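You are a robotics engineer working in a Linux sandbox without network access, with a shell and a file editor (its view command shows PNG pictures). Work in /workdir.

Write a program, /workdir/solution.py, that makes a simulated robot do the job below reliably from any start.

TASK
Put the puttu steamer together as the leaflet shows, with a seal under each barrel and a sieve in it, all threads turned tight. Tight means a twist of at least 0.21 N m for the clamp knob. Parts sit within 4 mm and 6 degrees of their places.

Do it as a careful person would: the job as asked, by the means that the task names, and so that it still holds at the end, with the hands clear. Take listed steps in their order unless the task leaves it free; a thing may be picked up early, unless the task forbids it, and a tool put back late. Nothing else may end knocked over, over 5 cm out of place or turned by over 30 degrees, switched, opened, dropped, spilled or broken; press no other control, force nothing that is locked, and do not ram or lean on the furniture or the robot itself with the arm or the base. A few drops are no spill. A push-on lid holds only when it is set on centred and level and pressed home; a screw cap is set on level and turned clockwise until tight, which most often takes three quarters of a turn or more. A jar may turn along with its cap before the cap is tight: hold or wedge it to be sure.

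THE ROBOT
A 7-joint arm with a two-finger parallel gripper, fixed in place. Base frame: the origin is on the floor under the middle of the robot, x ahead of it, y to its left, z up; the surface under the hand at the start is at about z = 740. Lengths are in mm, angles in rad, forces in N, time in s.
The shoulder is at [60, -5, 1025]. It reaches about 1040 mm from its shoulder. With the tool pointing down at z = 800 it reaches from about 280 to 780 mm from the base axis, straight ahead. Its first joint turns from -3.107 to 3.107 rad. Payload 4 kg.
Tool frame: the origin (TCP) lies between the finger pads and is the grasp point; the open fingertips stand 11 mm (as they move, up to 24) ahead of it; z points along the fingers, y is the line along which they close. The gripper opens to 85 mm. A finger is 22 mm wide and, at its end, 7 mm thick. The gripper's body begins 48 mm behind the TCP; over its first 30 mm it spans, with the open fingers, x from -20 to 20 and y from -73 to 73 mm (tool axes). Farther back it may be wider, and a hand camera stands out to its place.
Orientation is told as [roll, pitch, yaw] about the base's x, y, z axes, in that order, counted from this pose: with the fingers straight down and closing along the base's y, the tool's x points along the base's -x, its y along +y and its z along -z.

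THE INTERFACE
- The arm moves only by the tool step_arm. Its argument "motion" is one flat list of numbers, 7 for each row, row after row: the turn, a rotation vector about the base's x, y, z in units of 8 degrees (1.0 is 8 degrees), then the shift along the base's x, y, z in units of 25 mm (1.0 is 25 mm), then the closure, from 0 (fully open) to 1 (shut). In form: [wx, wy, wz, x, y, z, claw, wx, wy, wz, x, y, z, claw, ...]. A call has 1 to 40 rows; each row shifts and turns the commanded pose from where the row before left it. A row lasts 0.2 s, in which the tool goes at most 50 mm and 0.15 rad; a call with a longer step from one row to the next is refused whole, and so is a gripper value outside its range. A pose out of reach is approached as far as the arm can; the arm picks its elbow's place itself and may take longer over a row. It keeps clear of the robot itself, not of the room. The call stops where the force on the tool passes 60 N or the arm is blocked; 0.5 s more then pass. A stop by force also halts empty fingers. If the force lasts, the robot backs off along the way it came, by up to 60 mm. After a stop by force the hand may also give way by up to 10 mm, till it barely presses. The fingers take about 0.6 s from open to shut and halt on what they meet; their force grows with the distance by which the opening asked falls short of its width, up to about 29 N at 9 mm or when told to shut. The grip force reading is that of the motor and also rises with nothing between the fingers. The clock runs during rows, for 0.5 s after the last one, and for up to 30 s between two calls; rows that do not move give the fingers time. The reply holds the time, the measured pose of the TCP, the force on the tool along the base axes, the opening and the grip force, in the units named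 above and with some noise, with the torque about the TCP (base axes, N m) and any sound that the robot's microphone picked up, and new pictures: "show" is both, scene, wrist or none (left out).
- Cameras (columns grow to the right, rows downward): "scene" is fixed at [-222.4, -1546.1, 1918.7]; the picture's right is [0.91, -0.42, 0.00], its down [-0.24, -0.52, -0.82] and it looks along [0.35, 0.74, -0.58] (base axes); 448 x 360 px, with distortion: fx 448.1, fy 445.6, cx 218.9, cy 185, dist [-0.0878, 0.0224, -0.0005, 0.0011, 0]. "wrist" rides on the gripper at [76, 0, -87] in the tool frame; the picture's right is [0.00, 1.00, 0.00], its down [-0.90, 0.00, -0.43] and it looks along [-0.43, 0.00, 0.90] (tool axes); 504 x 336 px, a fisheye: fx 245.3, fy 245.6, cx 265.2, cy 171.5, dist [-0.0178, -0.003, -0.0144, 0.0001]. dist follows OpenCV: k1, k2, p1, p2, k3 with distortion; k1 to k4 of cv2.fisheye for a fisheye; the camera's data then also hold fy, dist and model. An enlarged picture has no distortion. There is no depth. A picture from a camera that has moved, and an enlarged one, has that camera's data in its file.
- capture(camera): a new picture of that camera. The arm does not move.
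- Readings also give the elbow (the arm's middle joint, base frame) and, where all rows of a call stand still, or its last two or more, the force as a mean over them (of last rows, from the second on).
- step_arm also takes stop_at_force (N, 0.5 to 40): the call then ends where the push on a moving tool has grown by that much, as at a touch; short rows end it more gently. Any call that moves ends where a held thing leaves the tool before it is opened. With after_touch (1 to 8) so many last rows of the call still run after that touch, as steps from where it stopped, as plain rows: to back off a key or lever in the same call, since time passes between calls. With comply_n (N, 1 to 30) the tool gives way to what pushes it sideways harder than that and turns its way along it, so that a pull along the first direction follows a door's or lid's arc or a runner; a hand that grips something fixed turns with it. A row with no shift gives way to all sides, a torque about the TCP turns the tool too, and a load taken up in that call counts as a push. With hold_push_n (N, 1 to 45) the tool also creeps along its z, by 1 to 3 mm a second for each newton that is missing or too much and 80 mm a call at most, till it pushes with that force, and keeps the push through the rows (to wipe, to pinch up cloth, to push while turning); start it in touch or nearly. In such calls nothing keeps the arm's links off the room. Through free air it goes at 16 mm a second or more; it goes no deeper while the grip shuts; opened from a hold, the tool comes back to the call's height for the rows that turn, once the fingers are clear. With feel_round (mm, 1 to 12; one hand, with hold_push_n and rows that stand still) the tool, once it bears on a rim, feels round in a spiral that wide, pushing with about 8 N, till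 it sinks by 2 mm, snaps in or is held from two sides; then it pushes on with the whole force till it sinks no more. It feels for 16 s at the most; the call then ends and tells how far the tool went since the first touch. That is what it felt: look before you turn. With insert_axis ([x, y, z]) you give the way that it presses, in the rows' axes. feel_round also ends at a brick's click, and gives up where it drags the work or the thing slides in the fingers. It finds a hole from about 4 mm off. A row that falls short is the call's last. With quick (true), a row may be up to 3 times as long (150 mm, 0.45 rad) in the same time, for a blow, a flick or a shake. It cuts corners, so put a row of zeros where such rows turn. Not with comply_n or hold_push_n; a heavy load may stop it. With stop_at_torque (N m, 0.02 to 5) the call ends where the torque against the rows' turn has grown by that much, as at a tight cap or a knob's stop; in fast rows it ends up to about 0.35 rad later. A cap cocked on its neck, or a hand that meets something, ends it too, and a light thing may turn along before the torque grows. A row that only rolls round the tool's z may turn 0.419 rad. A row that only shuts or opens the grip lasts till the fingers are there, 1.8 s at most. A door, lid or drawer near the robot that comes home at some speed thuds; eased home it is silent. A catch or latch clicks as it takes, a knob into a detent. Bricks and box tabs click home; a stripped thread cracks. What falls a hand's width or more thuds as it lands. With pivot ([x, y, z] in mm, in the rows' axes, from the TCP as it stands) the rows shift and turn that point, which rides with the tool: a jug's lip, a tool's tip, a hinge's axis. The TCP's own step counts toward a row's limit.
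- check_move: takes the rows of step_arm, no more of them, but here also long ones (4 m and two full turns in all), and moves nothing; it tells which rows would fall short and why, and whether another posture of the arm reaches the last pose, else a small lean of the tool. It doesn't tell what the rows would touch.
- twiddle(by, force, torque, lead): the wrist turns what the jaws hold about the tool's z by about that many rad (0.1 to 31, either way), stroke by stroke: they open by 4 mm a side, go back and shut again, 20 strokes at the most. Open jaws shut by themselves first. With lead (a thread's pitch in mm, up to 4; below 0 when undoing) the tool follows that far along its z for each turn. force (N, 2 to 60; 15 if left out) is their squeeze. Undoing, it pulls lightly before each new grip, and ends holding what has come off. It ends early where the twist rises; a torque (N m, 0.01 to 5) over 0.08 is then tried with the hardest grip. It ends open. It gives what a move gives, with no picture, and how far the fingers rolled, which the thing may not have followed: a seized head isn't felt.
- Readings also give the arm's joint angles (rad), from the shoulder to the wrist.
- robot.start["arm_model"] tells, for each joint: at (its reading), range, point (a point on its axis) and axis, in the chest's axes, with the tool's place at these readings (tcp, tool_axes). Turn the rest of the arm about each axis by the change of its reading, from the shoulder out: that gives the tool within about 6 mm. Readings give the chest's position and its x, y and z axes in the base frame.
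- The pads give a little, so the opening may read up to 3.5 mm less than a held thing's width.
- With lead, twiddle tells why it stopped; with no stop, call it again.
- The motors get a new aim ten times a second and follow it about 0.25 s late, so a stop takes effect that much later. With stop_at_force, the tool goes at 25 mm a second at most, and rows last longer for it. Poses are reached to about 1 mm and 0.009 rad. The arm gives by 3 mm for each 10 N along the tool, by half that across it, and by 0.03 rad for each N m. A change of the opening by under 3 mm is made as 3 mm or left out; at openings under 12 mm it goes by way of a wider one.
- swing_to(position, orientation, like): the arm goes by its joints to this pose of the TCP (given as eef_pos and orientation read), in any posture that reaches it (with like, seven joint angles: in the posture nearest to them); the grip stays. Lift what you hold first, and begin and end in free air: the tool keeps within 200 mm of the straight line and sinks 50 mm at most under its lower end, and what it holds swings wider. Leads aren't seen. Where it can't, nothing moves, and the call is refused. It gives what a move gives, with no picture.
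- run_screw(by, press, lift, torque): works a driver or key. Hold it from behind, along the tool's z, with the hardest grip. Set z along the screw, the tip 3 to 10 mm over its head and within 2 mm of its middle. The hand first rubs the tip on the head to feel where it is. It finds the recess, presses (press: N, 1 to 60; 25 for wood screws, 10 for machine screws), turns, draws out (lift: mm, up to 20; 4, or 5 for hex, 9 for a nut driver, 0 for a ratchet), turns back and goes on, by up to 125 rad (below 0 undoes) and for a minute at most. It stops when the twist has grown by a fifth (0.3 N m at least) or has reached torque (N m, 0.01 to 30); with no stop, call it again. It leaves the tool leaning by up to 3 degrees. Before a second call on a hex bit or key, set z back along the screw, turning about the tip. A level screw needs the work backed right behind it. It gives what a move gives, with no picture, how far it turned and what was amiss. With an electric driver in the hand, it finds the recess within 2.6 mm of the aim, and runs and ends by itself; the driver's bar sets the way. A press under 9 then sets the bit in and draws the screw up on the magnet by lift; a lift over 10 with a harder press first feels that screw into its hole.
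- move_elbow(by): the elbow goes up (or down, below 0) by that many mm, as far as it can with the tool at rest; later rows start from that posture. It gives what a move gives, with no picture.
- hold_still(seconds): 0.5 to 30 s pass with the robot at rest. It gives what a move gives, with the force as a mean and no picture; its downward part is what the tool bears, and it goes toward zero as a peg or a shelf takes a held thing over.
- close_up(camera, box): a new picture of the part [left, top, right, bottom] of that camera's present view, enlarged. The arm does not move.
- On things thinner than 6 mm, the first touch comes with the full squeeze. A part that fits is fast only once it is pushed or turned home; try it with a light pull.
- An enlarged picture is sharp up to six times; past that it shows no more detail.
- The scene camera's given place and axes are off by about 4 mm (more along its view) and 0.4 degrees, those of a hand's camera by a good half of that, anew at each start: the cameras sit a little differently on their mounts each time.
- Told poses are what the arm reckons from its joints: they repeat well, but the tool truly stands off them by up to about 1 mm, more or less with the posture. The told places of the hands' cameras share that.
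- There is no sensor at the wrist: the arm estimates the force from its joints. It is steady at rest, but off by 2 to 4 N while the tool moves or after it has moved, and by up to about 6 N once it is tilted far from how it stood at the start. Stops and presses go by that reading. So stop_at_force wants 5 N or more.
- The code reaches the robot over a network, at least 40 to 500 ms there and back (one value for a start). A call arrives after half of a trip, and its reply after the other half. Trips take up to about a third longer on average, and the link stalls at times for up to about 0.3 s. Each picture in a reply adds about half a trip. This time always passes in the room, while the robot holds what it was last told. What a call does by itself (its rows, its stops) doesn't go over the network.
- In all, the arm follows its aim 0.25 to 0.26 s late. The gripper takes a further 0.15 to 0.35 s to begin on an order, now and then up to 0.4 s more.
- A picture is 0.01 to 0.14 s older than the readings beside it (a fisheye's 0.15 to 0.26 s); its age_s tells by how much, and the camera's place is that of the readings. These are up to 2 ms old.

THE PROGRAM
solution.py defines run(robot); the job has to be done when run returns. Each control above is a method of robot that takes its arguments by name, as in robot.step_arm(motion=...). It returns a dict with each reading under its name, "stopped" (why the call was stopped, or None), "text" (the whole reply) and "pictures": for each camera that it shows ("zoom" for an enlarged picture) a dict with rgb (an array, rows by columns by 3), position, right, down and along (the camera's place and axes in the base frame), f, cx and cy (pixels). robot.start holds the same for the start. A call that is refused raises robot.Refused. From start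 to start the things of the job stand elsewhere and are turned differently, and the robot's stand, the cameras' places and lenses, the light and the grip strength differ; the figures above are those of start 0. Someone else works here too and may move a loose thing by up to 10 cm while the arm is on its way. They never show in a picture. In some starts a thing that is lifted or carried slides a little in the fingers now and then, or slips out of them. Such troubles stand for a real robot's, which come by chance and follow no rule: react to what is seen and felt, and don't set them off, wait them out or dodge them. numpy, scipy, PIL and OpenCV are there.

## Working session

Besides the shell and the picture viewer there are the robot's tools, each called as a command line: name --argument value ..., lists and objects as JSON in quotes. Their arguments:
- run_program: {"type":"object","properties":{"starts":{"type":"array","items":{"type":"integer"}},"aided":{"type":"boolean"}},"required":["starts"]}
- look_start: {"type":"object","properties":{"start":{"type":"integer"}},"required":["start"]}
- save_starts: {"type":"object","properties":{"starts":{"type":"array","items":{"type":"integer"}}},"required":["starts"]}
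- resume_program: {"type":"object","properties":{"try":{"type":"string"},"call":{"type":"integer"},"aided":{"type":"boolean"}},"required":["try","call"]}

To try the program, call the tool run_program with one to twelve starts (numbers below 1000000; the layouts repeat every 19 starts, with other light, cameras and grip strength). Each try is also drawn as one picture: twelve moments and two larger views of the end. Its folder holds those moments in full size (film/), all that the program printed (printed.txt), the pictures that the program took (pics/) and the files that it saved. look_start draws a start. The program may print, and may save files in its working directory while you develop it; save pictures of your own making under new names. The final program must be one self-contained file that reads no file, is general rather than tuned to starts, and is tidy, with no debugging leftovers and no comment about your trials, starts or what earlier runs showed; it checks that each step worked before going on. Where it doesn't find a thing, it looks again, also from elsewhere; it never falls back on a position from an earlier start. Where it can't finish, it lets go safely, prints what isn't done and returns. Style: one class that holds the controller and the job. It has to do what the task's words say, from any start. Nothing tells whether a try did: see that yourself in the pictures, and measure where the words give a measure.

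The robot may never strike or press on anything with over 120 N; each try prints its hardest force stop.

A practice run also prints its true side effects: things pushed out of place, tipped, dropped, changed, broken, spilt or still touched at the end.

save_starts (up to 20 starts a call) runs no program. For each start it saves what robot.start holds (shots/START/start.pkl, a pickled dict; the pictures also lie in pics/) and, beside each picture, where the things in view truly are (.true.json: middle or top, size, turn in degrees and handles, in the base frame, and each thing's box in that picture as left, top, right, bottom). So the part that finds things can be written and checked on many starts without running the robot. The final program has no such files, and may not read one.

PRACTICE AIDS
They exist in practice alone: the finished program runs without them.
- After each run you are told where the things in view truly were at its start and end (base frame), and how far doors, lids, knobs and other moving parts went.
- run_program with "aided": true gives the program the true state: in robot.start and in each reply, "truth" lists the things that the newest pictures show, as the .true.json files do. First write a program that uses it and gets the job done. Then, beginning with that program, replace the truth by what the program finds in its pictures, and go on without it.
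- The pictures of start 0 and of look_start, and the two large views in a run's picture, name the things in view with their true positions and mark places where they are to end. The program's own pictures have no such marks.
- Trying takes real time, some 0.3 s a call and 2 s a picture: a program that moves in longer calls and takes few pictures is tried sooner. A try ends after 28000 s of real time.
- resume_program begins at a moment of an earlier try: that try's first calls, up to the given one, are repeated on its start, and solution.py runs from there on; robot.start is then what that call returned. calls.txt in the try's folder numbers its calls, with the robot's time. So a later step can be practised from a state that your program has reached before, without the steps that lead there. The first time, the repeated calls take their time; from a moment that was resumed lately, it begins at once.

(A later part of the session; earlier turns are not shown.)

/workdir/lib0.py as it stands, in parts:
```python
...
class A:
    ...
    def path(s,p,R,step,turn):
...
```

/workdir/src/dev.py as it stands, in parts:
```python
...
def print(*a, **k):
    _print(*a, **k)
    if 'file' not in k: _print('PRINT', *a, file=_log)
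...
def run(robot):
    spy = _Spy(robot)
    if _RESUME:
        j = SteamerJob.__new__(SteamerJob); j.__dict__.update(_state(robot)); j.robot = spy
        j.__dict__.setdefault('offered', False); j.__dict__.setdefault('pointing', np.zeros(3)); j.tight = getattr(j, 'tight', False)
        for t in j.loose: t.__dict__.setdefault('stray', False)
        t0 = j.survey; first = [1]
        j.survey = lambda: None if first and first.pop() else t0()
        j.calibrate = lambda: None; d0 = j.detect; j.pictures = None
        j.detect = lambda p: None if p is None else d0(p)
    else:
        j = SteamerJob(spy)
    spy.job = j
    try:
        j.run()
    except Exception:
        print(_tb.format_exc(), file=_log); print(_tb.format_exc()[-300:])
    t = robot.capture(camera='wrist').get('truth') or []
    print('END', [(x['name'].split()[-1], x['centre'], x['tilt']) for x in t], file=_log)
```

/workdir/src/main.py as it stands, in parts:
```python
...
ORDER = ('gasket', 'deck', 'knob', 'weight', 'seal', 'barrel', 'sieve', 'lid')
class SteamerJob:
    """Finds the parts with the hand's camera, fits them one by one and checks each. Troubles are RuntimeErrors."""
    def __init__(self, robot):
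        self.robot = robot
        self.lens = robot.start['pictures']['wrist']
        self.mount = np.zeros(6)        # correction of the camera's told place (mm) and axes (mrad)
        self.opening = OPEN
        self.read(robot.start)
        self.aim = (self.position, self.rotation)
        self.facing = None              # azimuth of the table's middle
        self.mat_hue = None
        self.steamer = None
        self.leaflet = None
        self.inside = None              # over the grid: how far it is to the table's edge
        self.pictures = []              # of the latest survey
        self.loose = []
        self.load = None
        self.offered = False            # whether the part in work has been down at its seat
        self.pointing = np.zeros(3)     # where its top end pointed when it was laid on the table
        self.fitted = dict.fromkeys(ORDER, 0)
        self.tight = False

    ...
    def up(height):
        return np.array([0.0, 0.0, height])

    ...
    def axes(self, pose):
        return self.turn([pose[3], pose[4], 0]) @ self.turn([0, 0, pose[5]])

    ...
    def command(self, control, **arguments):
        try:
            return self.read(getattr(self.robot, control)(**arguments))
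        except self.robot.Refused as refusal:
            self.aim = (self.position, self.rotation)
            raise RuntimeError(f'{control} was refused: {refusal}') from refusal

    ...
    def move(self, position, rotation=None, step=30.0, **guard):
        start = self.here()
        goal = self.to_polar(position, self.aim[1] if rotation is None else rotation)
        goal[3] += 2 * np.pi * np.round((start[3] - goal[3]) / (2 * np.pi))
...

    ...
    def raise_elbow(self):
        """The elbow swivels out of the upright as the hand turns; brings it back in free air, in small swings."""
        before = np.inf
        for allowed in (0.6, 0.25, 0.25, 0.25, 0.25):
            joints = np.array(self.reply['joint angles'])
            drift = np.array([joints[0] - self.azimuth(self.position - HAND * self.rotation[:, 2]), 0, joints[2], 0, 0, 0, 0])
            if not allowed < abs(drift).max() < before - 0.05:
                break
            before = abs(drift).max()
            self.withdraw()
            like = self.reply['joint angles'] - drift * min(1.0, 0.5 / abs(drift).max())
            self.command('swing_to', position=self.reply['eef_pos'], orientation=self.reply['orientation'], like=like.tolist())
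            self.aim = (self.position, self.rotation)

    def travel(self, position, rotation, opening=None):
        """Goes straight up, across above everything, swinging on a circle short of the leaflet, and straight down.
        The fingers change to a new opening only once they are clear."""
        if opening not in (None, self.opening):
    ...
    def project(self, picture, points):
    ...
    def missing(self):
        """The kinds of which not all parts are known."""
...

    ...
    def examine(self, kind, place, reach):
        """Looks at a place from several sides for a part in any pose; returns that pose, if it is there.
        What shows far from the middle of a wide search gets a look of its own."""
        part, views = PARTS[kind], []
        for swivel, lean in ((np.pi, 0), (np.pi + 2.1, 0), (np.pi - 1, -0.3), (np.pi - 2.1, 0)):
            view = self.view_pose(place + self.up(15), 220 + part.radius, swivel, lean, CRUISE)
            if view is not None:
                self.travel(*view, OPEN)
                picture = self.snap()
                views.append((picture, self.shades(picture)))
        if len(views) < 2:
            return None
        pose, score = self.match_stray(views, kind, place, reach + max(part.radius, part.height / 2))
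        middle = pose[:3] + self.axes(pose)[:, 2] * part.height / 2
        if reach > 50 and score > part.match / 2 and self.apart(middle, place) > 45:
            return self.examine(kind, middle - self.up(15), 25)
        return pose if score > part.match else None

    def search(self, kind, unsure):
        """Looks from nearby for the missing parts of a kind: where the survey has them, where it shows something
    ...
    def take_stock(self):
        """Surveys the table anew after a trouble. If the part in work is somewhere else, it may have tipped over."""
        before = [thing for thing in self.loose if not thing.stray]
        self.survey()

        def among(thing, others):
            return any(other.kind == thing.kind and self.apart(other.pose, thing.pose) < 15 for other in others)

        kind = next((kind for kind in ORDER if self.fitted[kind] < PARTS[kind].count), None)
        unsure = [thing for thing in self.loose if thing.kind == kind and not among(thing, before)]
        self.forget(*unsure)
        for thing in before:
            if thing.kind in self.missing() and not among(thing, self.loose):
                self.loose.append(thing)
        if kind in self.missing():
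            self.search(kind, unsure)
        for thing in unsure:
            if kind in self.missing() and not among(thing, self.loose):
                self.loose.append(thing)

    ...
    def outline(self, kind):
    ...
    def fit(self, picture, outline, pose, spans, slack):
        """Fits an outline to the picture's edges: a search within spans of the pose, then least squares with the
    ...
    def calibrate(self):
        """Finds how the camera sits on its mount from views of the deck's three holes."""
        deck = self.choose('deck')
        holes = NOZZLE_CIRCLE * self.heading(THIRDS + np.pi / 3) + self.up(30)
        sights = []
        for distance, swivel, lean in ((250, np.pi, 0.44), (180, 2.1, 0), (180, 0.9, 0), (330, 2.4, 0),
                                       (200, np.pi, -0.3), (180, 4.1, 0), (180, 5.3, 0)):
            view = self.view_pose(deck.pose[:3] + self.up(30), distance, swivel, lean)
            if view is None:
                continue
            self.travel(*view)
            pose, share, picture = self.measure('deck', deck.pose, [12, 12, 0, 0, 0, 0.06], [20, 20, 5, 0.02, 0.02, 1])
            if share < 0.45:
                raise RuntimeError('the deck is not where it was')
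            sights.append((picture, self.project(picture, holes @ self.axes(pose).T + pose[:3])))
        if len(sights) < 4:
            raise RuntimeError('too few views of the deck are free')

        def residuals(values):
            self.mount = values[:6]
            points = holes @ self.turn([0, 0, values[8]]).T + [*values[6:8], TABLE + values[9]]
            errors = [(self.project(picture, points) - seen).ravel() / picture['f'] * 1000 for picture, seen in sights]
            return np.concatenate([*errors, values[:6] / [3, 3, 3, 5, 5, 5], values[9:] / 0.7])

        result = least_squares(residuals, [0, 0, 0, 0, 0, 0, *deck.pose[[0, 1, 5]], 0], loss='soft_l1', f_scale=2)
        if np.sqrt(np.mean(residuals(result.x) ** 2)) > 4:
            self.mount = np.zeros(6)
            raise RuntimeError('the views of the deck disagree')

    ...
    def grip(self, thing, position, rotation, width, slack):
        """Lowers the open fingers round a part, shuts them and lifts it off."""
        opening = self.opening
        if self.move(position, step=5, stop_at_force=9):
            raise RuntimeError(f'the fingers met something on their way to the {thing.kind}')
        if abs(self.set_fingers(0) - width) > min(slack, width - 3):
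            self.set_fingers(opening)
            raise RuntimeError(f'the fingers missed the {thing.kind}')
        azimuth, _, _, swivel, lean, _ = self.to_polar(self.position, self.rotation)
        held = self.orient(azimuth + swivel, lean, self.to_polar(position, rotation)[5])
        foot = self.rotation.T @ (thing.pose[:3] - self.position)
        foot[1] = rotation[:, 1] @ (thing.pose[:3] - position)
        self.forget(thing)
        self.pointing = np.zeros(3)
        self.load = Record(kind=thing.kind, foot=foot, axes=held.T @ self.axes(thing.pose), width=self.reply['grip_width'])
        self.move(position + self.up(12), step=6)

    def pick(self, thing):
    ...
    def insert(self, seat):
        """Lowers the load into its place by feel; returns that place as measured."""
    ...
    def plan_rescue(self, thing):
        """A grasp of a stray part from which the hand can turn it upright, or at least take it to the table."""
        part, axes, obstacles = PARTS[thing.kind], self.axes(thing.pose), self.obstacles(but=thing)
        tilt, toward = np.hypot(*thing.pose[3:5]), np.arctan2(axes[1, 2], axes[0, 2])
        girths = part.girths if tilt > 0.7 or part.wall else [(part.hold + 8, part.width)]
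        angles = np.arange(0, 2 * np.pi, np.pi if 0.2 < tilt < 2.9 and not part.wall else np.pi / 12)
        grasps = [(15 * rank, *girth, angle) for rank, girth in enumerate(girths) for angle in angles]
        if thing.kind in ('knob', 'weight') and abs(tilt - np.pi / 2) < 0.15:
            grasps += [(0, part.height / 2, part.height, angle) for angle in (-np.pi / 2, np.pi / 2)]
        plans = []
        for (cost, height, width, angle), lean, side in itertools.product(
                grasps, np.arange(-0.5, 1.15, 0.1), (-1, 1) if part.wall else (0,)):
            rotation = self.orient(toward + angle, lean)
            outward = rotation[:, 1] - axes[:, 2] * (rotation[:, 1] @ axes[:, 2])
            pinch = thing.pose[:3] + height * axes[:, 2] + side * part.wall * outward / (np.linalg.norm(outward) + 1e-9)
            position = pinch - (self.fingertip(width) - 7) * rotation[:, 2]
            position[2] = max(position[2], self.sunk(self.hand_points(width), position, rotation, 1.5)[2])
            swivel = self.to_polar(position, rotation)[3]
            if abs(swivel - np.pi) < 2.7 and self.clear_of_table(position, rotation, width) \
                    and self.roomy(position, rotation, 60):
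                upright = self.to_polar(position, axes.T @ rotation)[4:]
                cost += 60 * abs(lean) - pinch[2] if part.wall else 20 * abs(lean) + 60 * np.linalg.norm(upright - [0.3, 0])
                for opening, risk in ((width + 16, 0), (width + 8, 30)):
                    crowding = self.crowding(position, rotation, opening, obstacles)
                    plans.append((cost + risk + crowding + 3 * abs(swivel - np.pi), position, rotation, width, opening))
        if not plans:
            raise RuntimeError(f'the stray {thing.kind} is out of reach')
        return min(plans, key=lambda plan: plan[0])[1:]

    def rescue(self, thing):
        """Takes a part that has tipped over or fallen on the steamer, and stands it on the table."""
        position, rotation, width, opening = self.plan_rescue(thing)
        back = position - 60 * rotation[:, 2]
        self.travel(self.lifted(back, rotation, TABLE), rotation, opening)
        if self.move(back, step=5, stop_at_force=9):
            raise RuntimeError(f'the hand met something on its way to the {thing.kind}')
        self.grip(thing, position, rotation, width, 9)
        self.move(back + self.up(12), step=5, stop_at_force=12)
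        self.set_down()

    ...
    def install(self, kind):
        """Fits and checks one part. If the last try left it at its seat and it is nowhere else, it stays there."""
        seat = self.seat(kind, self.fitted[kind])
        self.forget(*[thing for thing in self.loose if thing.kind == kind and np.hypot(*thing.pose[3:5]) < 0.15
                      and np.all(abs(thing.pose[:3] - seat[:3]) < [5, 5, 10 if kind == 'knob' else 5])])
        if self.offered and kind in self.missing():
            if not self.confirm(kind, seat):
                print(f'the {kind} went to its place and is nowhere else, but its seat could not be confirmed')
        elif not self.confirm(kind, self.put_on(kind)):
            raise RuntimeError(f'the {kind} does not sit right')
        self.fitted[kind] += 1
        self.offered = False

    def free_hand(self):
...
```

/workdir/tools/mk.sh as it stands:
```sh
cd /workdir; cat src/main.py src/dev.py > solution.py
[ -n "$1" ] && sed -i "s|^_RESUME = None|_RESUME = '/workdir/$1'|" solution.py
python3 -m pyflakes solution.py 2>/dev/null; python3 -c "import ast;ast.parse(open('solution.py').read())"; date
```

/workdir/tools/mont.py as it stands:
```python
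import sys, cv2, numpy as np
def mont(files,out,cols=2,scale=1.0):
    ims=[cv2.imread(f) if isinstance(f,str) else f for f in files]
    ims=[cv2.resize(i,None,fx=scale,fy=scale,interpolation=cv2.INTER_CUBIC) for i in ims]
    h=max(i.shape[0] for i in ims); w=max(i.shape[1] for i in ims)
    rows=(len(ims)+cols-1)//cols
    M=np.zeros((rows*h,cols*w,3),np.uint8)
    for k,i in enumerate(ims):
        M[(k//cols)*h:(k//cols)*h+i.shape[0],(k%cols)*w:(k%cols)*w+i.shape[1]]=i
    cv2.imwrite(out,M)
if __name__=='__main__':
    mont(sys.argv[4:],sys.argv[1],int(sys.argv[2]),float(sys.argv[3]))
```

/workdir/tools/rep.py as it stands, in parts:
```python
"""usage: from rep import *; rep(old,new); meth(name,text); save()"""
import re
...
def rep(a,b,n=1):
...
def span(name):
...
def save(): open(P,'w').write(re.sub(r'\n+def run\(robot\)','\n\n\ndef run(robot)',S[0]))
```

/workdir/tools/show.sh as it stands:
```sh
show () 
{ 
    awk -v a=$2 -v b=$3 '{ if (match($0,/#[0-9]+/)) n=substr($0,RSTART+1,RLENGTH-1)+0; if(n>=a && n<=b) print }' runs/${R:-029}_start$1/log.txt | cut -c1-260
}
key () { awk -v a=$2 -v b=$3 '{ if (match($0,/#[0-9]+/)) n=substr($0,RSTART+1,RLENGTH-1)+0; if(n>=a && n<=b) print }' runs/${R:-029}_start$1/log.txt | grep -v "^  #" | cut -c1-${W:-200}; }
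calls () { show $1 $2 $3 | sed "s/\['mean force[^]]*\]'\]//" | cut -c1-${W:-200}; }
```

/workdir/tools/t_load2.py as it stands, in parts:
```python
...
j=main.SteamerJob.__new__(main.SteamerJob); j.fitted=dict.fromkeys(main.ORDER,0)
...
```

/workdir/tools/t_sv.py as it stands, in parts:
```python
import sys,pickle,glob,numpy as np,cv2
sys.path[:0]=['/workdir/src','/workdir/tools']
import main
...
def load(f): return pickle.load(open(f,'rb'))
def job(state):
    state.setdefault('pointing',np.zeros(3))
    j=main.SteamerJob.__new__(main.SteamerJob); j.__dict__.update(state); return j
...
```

View /workdir/v/a.png

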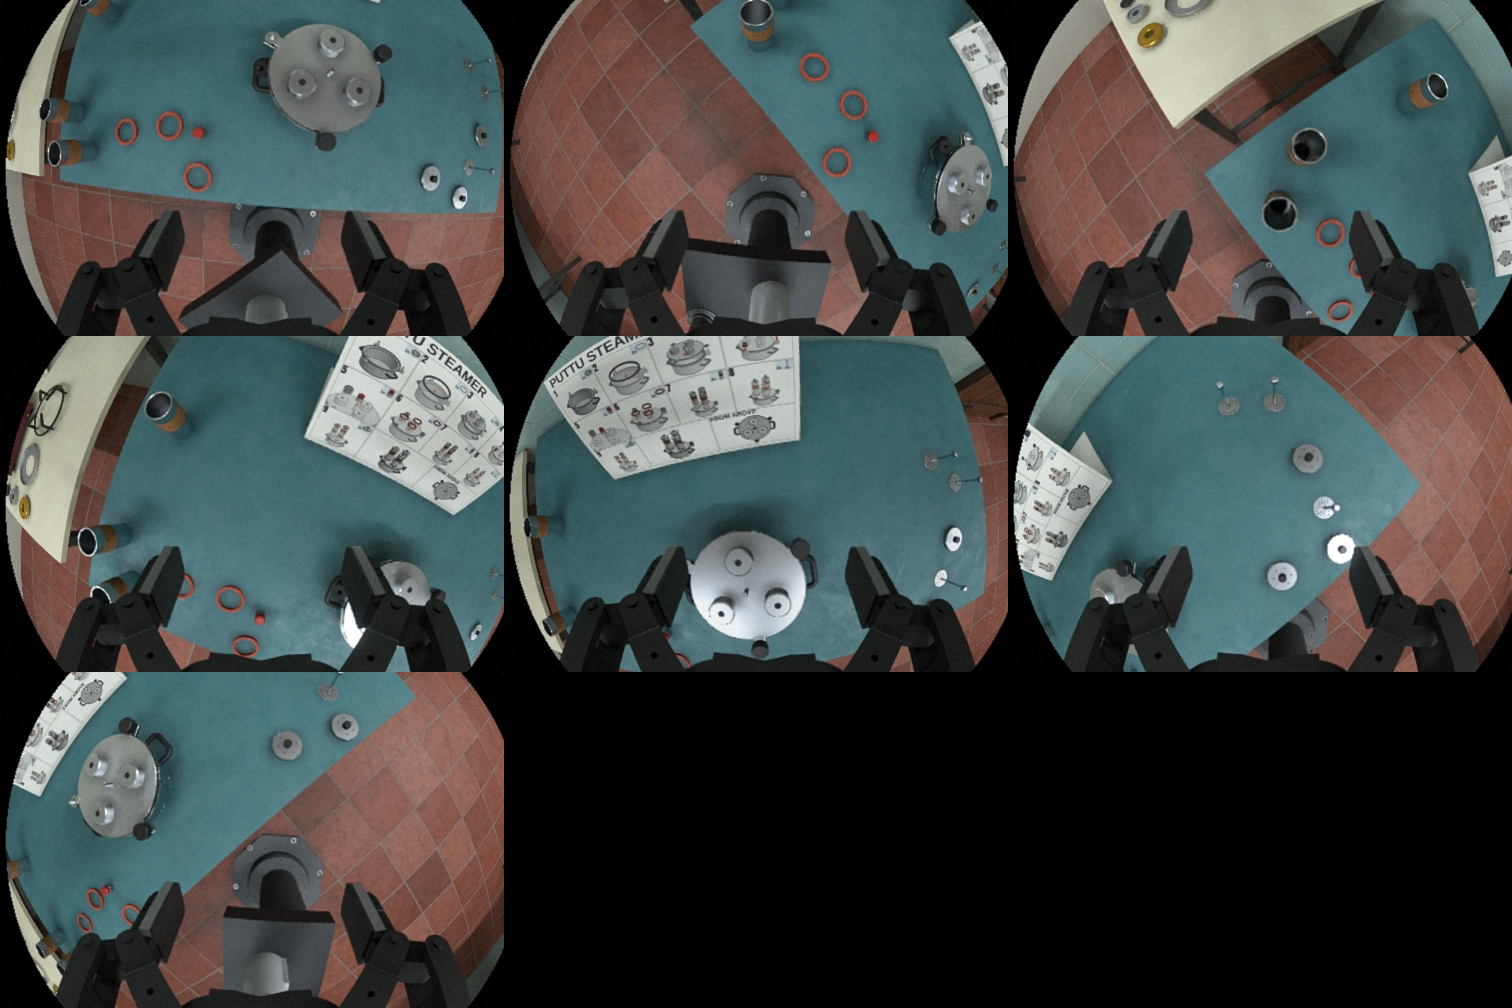

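```bash
cd /workdir; cp src/main.py src/main_v6.py; python3 - <<'E'
import sys; sys.path.insert(0,'/workdir/tools')
from rep import *
rep("""            self.command('swing_to', position=self.reply['eef_pos'], orientation=self.reply['orientation'], like=like.tolist())
            self.aim = (self.position, self.rotation)
""","""            try:
                self.command('swing_to', position=self.reply['eef_pos'], orientation=self.reply['orientation'], like=like.tolist())
            except RuntimeError:
                break
            self.aim = (self.position, self.rotation)
""")
rep("""        if self.move(position, step=5, stop_at_force=9):
            raise RuntimeError(f'the fingers met something on their way to the {thing.kind}')
""","""        if self.move(position, step=5, stop_at_force=9) and np.linalg.norm(self.position - position) > 12 * thing.stray:
            raise RuntimeError(f'the fingers met something on their way to the {thing.kind}')
""")
rep("""        self.move(position + self.up(12), step=6)
""","""        self.move(self.aim[0] + self.up(12), step=6)
""")
rep("""        self.fitted = dict.fromkeys(ORDER, 0)
""","""        self.fruitless = 0              # how often it has been searched for in vain
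        self.rescues = []               # the grasps that have been tried on strays
        self.fitted = dict.fromkeys(ORDER, 0)
""")
rep("""        return pose if score > part.match else None
""","""        return pose if score > part.match * max(0.7, 1 - 0.15 * self.fruitless) else None
""")
rep("""        if kind in self.missing():
            self.search(kind, unsure)
""","""        if kind in self.missing():
            self.search(kind, unsure)
            self.fruitless += kind in self.missing()
""")
rep("""        self.fitted[kind] += 1
        self.offered = False
""","""        self.fitted[kind] += 1
        self.offered, self.fruitless, self.rescues = False, 0, []
""")
rep("""                for opening, risk in ((width + 16, 0), (width + 8, 30)):
""","""                cost += 200 * sum(np.linalg.norm(position - place) < 15 and np.linalg.norm(rotation - tried) < 0.35
                                  for place, tried in self.rescues)
                for opening, risk in ((width + 16, 0), (width + 8, 30)):
""")
rep("""        back = position - 60 * rotation[:, 2]
""","""        self.rescues.append((position, rotation))
        back = position - 60 * rotation[:, 2]
""")
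save()
E
sed -i "s/j.__dict__.setdefault('offered', False);/j.__dict__.setdefault('offered', False); j.__dict__.setdefault('fruitless', 0); j.__dict__.setdefault('rescues', []);/" src/dev.py
sed -i "s/    state.setdefault('pointing',np.zeros(3))/    state.setdefault('pointing',np.zeros(3)); state.setdefault('rescues',[]); state.setdefault('fruitless',0)/" tools/t_sv.py
. tools/show.sh; R=037; W=220; for s in 3 14 18; do echo == $s; grep -B4 -A3 "deck is not where" runs/03[67]_start$s/log.txt | cut -c1-200 | grep -v "  #" ; done; bash tools/mk.sh
```

```text
== 3
runs/037_start3/log.txt-NEWPLACE #57 nozzle deck [ 726. -318.  755.] 0
runs/037_start3/log.txt-FIT 014_pick_deck #58 share 0.08 at [ 715.35 -266.94  740.  ] d [11.6   1.81  0.  ] [ 0.    0.   -4.61] 
runs/037_start3/log.txt:PRINT the deck is not where it was
== 14
NEWPLACE #67 nozzle deck [594. 214. 755.] 0
NEWPLACE #68 nozzle deck [597. 230. 755.] 0
FIT 014_pick_deck #68 share 0.16 at [607.92 146.05 740.  ] d [  9.17 -10.2    0.  ] [ 0.    0.   -2.56] 
PRINT the deck is not where it was
== 18
FIT 004_calibrate_deck #26 share 0.88 at [487.71 120.4  746.63] d [-1.04 -3.35  6.63] [ 0.14  0.06 -0.23] err [-0.44 -1.09  6.63]
FIT 005_calibrate_deck #28 share 0.34 at [484.52 119.81 741.43] d [-4.23 -3.94  1.43] [ 0.06 -0.08  1.66] err [-3.5  -2.12  1.43]
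PRINT the deck is not where it was
--
FIT 010_calibrate_deck #54 share 0.82 at [490.04 122.3  745.17] d [ 3.79 -1.45  5.17] [0.15 0.23 0.02] err [1.9  0.82 5.17]
FIT 011_calibrate_deck #56 share 0.44 at [486.66 122.5  745.46] d [ 0.41 -1.25  5.46] [ 0.04 -0.14 -0.44] err [-1.52  1.13  5.46]
PRINT the deck is not where it was
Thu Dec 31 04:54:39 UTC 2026
```

```bash
cd /workdir; grep "calibrate\|CALIB" runs/037_start18/log.txt | cut -c1-170; python3 tools/mont.py v/a.png 4 0.8 runs/037_start18/fits/00[2-5]*.jpg runs/037_start18/fits/00[89]*.jpg runs/037_start18/fits/01[01]*.jpg; for f in runs/03[4-7]_*/log.txt; do grep "calibrate_deck" $f | awk '{print $5}' | sort | head -1; done | sort | head -20 | tr '\n' ' '
```

```text
FIT 001_calibrate_deck #20 share 0.75 at [484.93 120.99 745.65] d [-3.82 -2.76  5.65] [ 0.04 -0.17 -0.34] err [-3.22 -0.48  5.65]
FIT 002_calibrate_deck #22 share 0.55 at [486.63 120.4  745.18] d [-2.12 -3.35  5.18] [ 0.31 -0.3   0.02] err [-1.5  -1.16  5.18]
FIT 003_calibrate_deck #24 share 0.81 at [485.59 121.23 745.5 ] d [-3.16 -2.52  5.5 ] [-0.15  0.02 -0.24] err [-2.55 -0.26  5.5 ]
FIT 004_calibrate_deck #26 share 0.88 at [487.71 120.4  746.63] d [-1.04 -3.35  6.63] [ 0.14  0.06 -0.23] err [-0.44 -1.09  6.63]
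FIT 005_calibrate_deck #28 share 0.34 at [484.52 119.81 741.43] d [-4.23 -3.94  1.43] [ 0.06 -0.08  1.66] err [-3.5  -2.12  1.43]
FIT 006_calibrate_deck #46 share 0.70 at [484.96 120.91 745.66] d [-1.29 -2.84  5.66] [ 0.15 -0.24  0.18] err [-3.18 -0.6   5.66]
FIT 007_calibrate_deck #48 share 0.54 at [486.4  120.59 745.31] d [ 0.15 -3.16  5.31] [ 0.31 -0.36  0.53] err [-1.72 -1.01  5.31]
FIT 008_calibrate_deck #50 share 0.55 at [485.61 121.05 745.28] d [-0.64 -2.7   5.28] [-0.24 -0.32 -0.19] err [-2.55 -0.38  5.28]
FIT 009_calibrate_deck #52 share 0.84 at [487.81 120.82 746.44] d [ 1.56 -2.93  6.44] [0.13 0.06 0.09] err [-0.34 -0.68  6.44]
FIT 010_calibrate_deck #54 share 0.82 at [490.04 122.3  745.17] d [ 3.79 -1.45  5.17] [0.15 0.23 0.02] err [1.9  0.82 5.17]
FIT 011_calibrate_deck #56 share 0.44 at [486.66 122.5  745.46] d [ 0.41 -1.25  5.46] [ 0.04 -0.14 -0.44] err [-1.52  1.13  5.46]
FIT 012_calibrate_deck #82 share 0.71 at [485.06 120.93 745.63] d [-1.19 -2.82  5.63] [ 0.08 -0.09 -0.04] err [-3.09 -0.53  5.63]
FIT 013_calibrate_deck #84 share 0.57 at [486.64 120.52 745.33] d [ 0.39 -3.23  5.33] [ 0.28 -0.27  0.41] err [-1.49 -1.05  5.33]
FIT 014_calibrate_deck #86 share 0.75 at [485.75 120.97 745.22] d [-0.5  -2.78  5.22] [-0.17 -0.18 -0.04] err [-2.4  -0.49  5.22]
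FIT 015_calibrate_deck #88 share 0.84 at [487.87 120.77 746.21] d [ 1.62 -2.98  6.21] [0.13 0.03 0.09] err [-0.27 -0.72  6.21]
FIT 016_calibrate_deck #90 share 0.85 at [489.9  122.31 744.93] d [ 3.65 -1.44  4.93] [0.13 0.24 0.06] err [1.75 0.82 4.93]
FIT 017_calibrate_deck #92 share 0.52 at [487.74 122.48 745.29] d [ 1.49 -1.27  5.29] [ 0.13  0.3  -0.  ] err [-0.41  1.01  5.29]
FIT 018_calibrate_deck #98 share 0.80 at [486.24 123.23 745.46] d [-0.01 -0.52  5.46] [-0.25  0.19  0.01] err [-1.91  1.76  5.46]
CALIBRATE #98 t195.1 [-1.4  -1.97  6.58 -0.44  3.21  0.42]
0.11 0.34 0.66 0.70 0.72 0.73 0.74 0.74 0.74 0.74 0.74 0.75 0.75 0.76 0.76 0.77 0.78 0.78 0.78 0.78 
```

View /workdir/v/a.png

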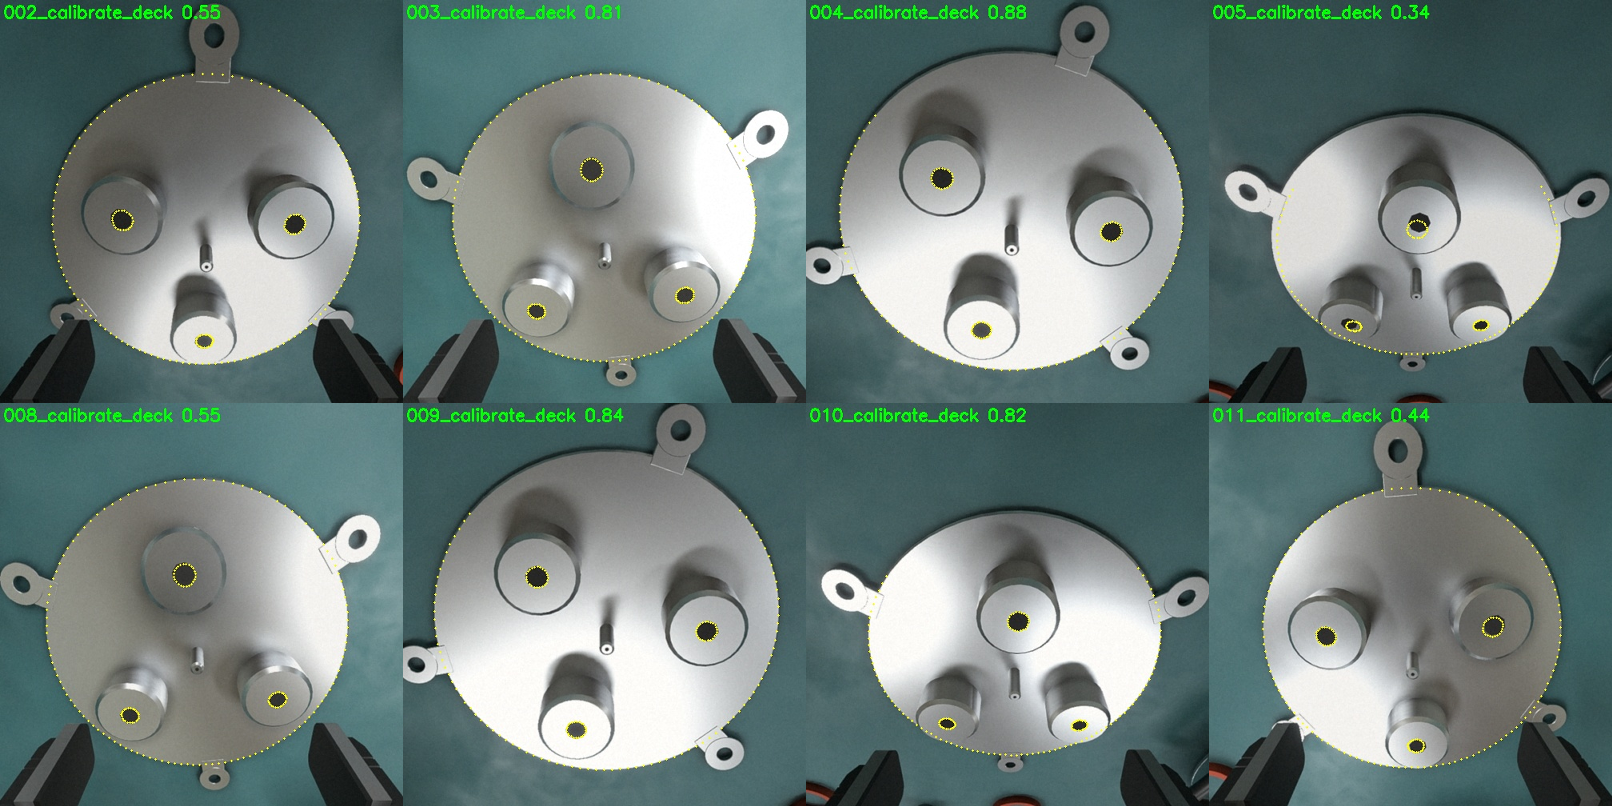

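```bash
cd /workdir; python3 - <<'E'
import sys; sys.path.insert(0,'/workdir/tools')
from rep import *
rep("""[12, 12, 0, 0, 0, 0.06], [20, 20, 5, 0.02, 0.02, 1])
            if share < 0.45:
                raise RuntimeError('the deck is not where it was')
            sights.append((picture, self.project(picture, holes @ self.axes(pose).T + pose[:3])))
        if len(sights) < 4:
            raise RuntimeError('too few views of the deck are free')
""","""[12, 12, 8, 0, 0, 0.06], [20, 20, 10, 0.02, 0.02, 1])
            if share > 0.45:
                sights.append((picture, self.project(picture, holes @ self.axes(pose).T + pose[:3])))
        if len(sights) < 5:
            raise RuntimeError('too few views show the deck')
""")
save()
E
cat > tools/t_cal2.py <<'E'
import sys,glob,time,pickle,numpy as np
sys.path[:0]=['/workdir/src','/workdir/tools']
from main import *
np.set_printoptions(precision=1,suppress=True,linewidth=200)
for run in sorted(glob.glob(sys.argv[1])):
    out=[]
    for f in sorted(glob.glob(run+'/fits/*calibrate*.pkl'))[:11]:
        d=pickle.load(open(f,'rb')); j=SteamerJob.__new__(SteamerJob); j.mount=d['mount']; j.fitted=dict.fromkeys(ORDER,0)
        t=time.time(); p,s=j.fit(d['pic'],j.outline('deck'),d['pose'],[12,12,8,0,0,.06],[20,20,10,.02,.02,1])
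        out.append(f"{d['share']:.2f}>{s:.2f}({np.linalg.norm(p[:3]-d['res'][:3]):.1f})")
    print(run[5:],' '.join(out),round(time.time()-t,1))
E
python3 tools/t_cal2.py 'runs/03[67]_*'; for f in runs/03[4-7]_*/log.txt; do awk '/calibrate_deck/{n++} /^CALIBRATE/{print n; exit}' $f; done | sort | uniq -c
```

```text
036_start0 0.79>0.81(0.0) 0.81>0.80(0.0) 0.76>0.75(0.0) 0.85>0.81(0.0) 0.84>0.84(0.0) 0.81>0.80(0.0) 0.81>0.81(0.0) 2.2
036_start1 0.78>0.77(0.0) 0.82>0.83(0.0) 0.78>0.80(0.0) 0.84>0.84(0.0) 0.79>0.79(0.0) 0.78>0.78(0.0) 0.78>0.73(0.0) 2.5
036_start11 0.77>0.77(0.0) 0.74>0.77(0.0) 0.80>0.80(0.0) 0.81>0.80(0.0) 0.77>0.78(0.0) 0.78>0.77(0.0) 0.78>0.78(0.0) 2.1
036_start14 0.76>0.78(0.0) 0.78>0.77(0.0) 0.80>0.78(0.0) 0.78>0.77(0.0) 0.81>0.83(0.0) 0.82>0.83(0.0) 0.78>0.80(0.0) 2.4
036_start16 0.81>0.81(0.0) 0.85>0.87(0.0) 0.79>0.80(0.0) 0.83>0.83(0.0) 0.84>0.87(0.0) 0.80>0.81(0.0) 0.84>0.81(0.0) 2.2
036_start2 0.80>0.82(0.0) 0.85>0.83(0.0) 0.82>0.78(0.0) 0.79>0.80(0.0) 0.82>0.81(0.0) 0.82>0.81(0.0) 0.75>0.78(0.0) 2.1
036_start3 0.80>0.82(0.0) 0.87>0.86(0.0) 0.81>0.82(0.0) 0.78>0.81(0.0) 0.84>0.85(0.0) 0.82>0.82(0.0) 0.84>0.84(0.0) 2.1
036_start4 0.83>0.83(0.0) 0.86>0.86(0.0) 0.84>0.85(0.0) 0.88>0.87(0.0) 0.82>0.85(0.0) 0.88>0.87(0.0) 0.83>0.84(0.0) 2.2
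036_start7 0.79>0.79(0.0) 0.74>0.77(0.0) 0.80>0.81(0.0) 0.81>0.81(0.0) 0.80>0.81(0.0) 0.83>0.80(0.0) 0.75>0.75(0.0) 2.1
036_start8 0.81>0.81(0.0) 0.86>0.87(0.0) 0.80>0.83(0.0) 0.84>0.84(0.0) 0.87>0.87(0.0) 0.87>0.84(0.0) 0.79>0.78(0.0) 2.3
037_start1 0.78>0.79(0.0) 0.80>0.80(0.0) 0.74>0.77(0.0) 0.84>0.81(0.0) 0.82>0.80(0.0) 0.81>0.82(0.0) 0.77>0.78(0.0) 2.2
037_start10 0.84>0.86(0.0) 0.81>0.82(0.0) 0.88>0.89(0.0) 0.90>0.90(0.1) 0.81>0.80(0.0) 0.88>0.86(0.0) 0.86>0.89(0.0) 2.2
037_start12 0.81>0.84(0.0) 0.81>0.80(0.0) 0.83>0.81(0.0) 0.82>0.81(0.0) 0.78>0.79(0.0) 0.81>0.80(0.0) 0.79>0.78(0.0) 2.2
037_start15 0.84>0.81(0.0) 0.85>0.85(0.0) 0.87>0.88(0.0) 0.86>0.85(0.0) 0.84>0.85(0.0) 0.87>0.89(0.0) 0.83>0.83(0.0) 2.2
037_start17 0.80>0.79(0.0) 0.80>0.77(0.0) 0.74>0.72(0.0) 0.79>0.80(0.0) 0.84>0.86(0.0) 0.77>0.76(0.0) 0.77>0.78(0.0) 2.2
037_start18 0.75>0.82(0.1) 0.55>0.84(0.4) 0.81>0.77(0.1) 0.88>0.85(0.0) 0.34>0.89(7.2) 0.70>0.79(0.2) 0.54>0.81(0.5) 0.55>0.80(0.4) 0.84>0.80(0.0) 0.82>0.80(0.1) 0.44>0.83(0.8) 2.3
037_start2 0.75>0.75(0.0) 0.73>0.82(0.3) 0.74>0.82(0.1) 0.78>0.78(0.0) 0.85>0.85(0.0) 0.81>0.85(0.0) 0.77>0.78(0.0) 2.4
037_start3 0.84>0.84(0.0) 0.86>0.87(0.0) 0.85>0.81(0.0) 0.79>0.78(0.0) 0.81>0.81(0.0) 0.86>0.86(0.0) 0.82>0.85(0.0) 2.2
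037_start4 0.80>0.81(0.0) 0.85>0.84(0.0) 0.88>0.86(0.0) 0.87>0.86(0.0) 0.82>0.84(0.0) 0.84>0.84(0.0) 0.83>0.83(0.0) 2.2
037_start8 0.81>0.80(0.0) 0.81>0.84(0.0) 0.81>0.83(0.0) 0.83>0.83(0.0) 0.88>0.88(0.0) 0.83>0.82(0.0) 0.81>0.81(0.0) 2.2
      1 18
     34 7
      1 9
```

```bash
cd /workdir; python3 - <<'E'
import sys; sys.path.insert(0,'/workdir/tools')
from rep import *
rep("            if share > 0.45:\n                sights","            if share > 0.55:\n                sights")
rep("if len(sights) < 5:","if len(sights) < 4:")
save()
E
bash tools/mk.sh
```

```text
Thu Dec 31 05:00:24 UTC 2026
```

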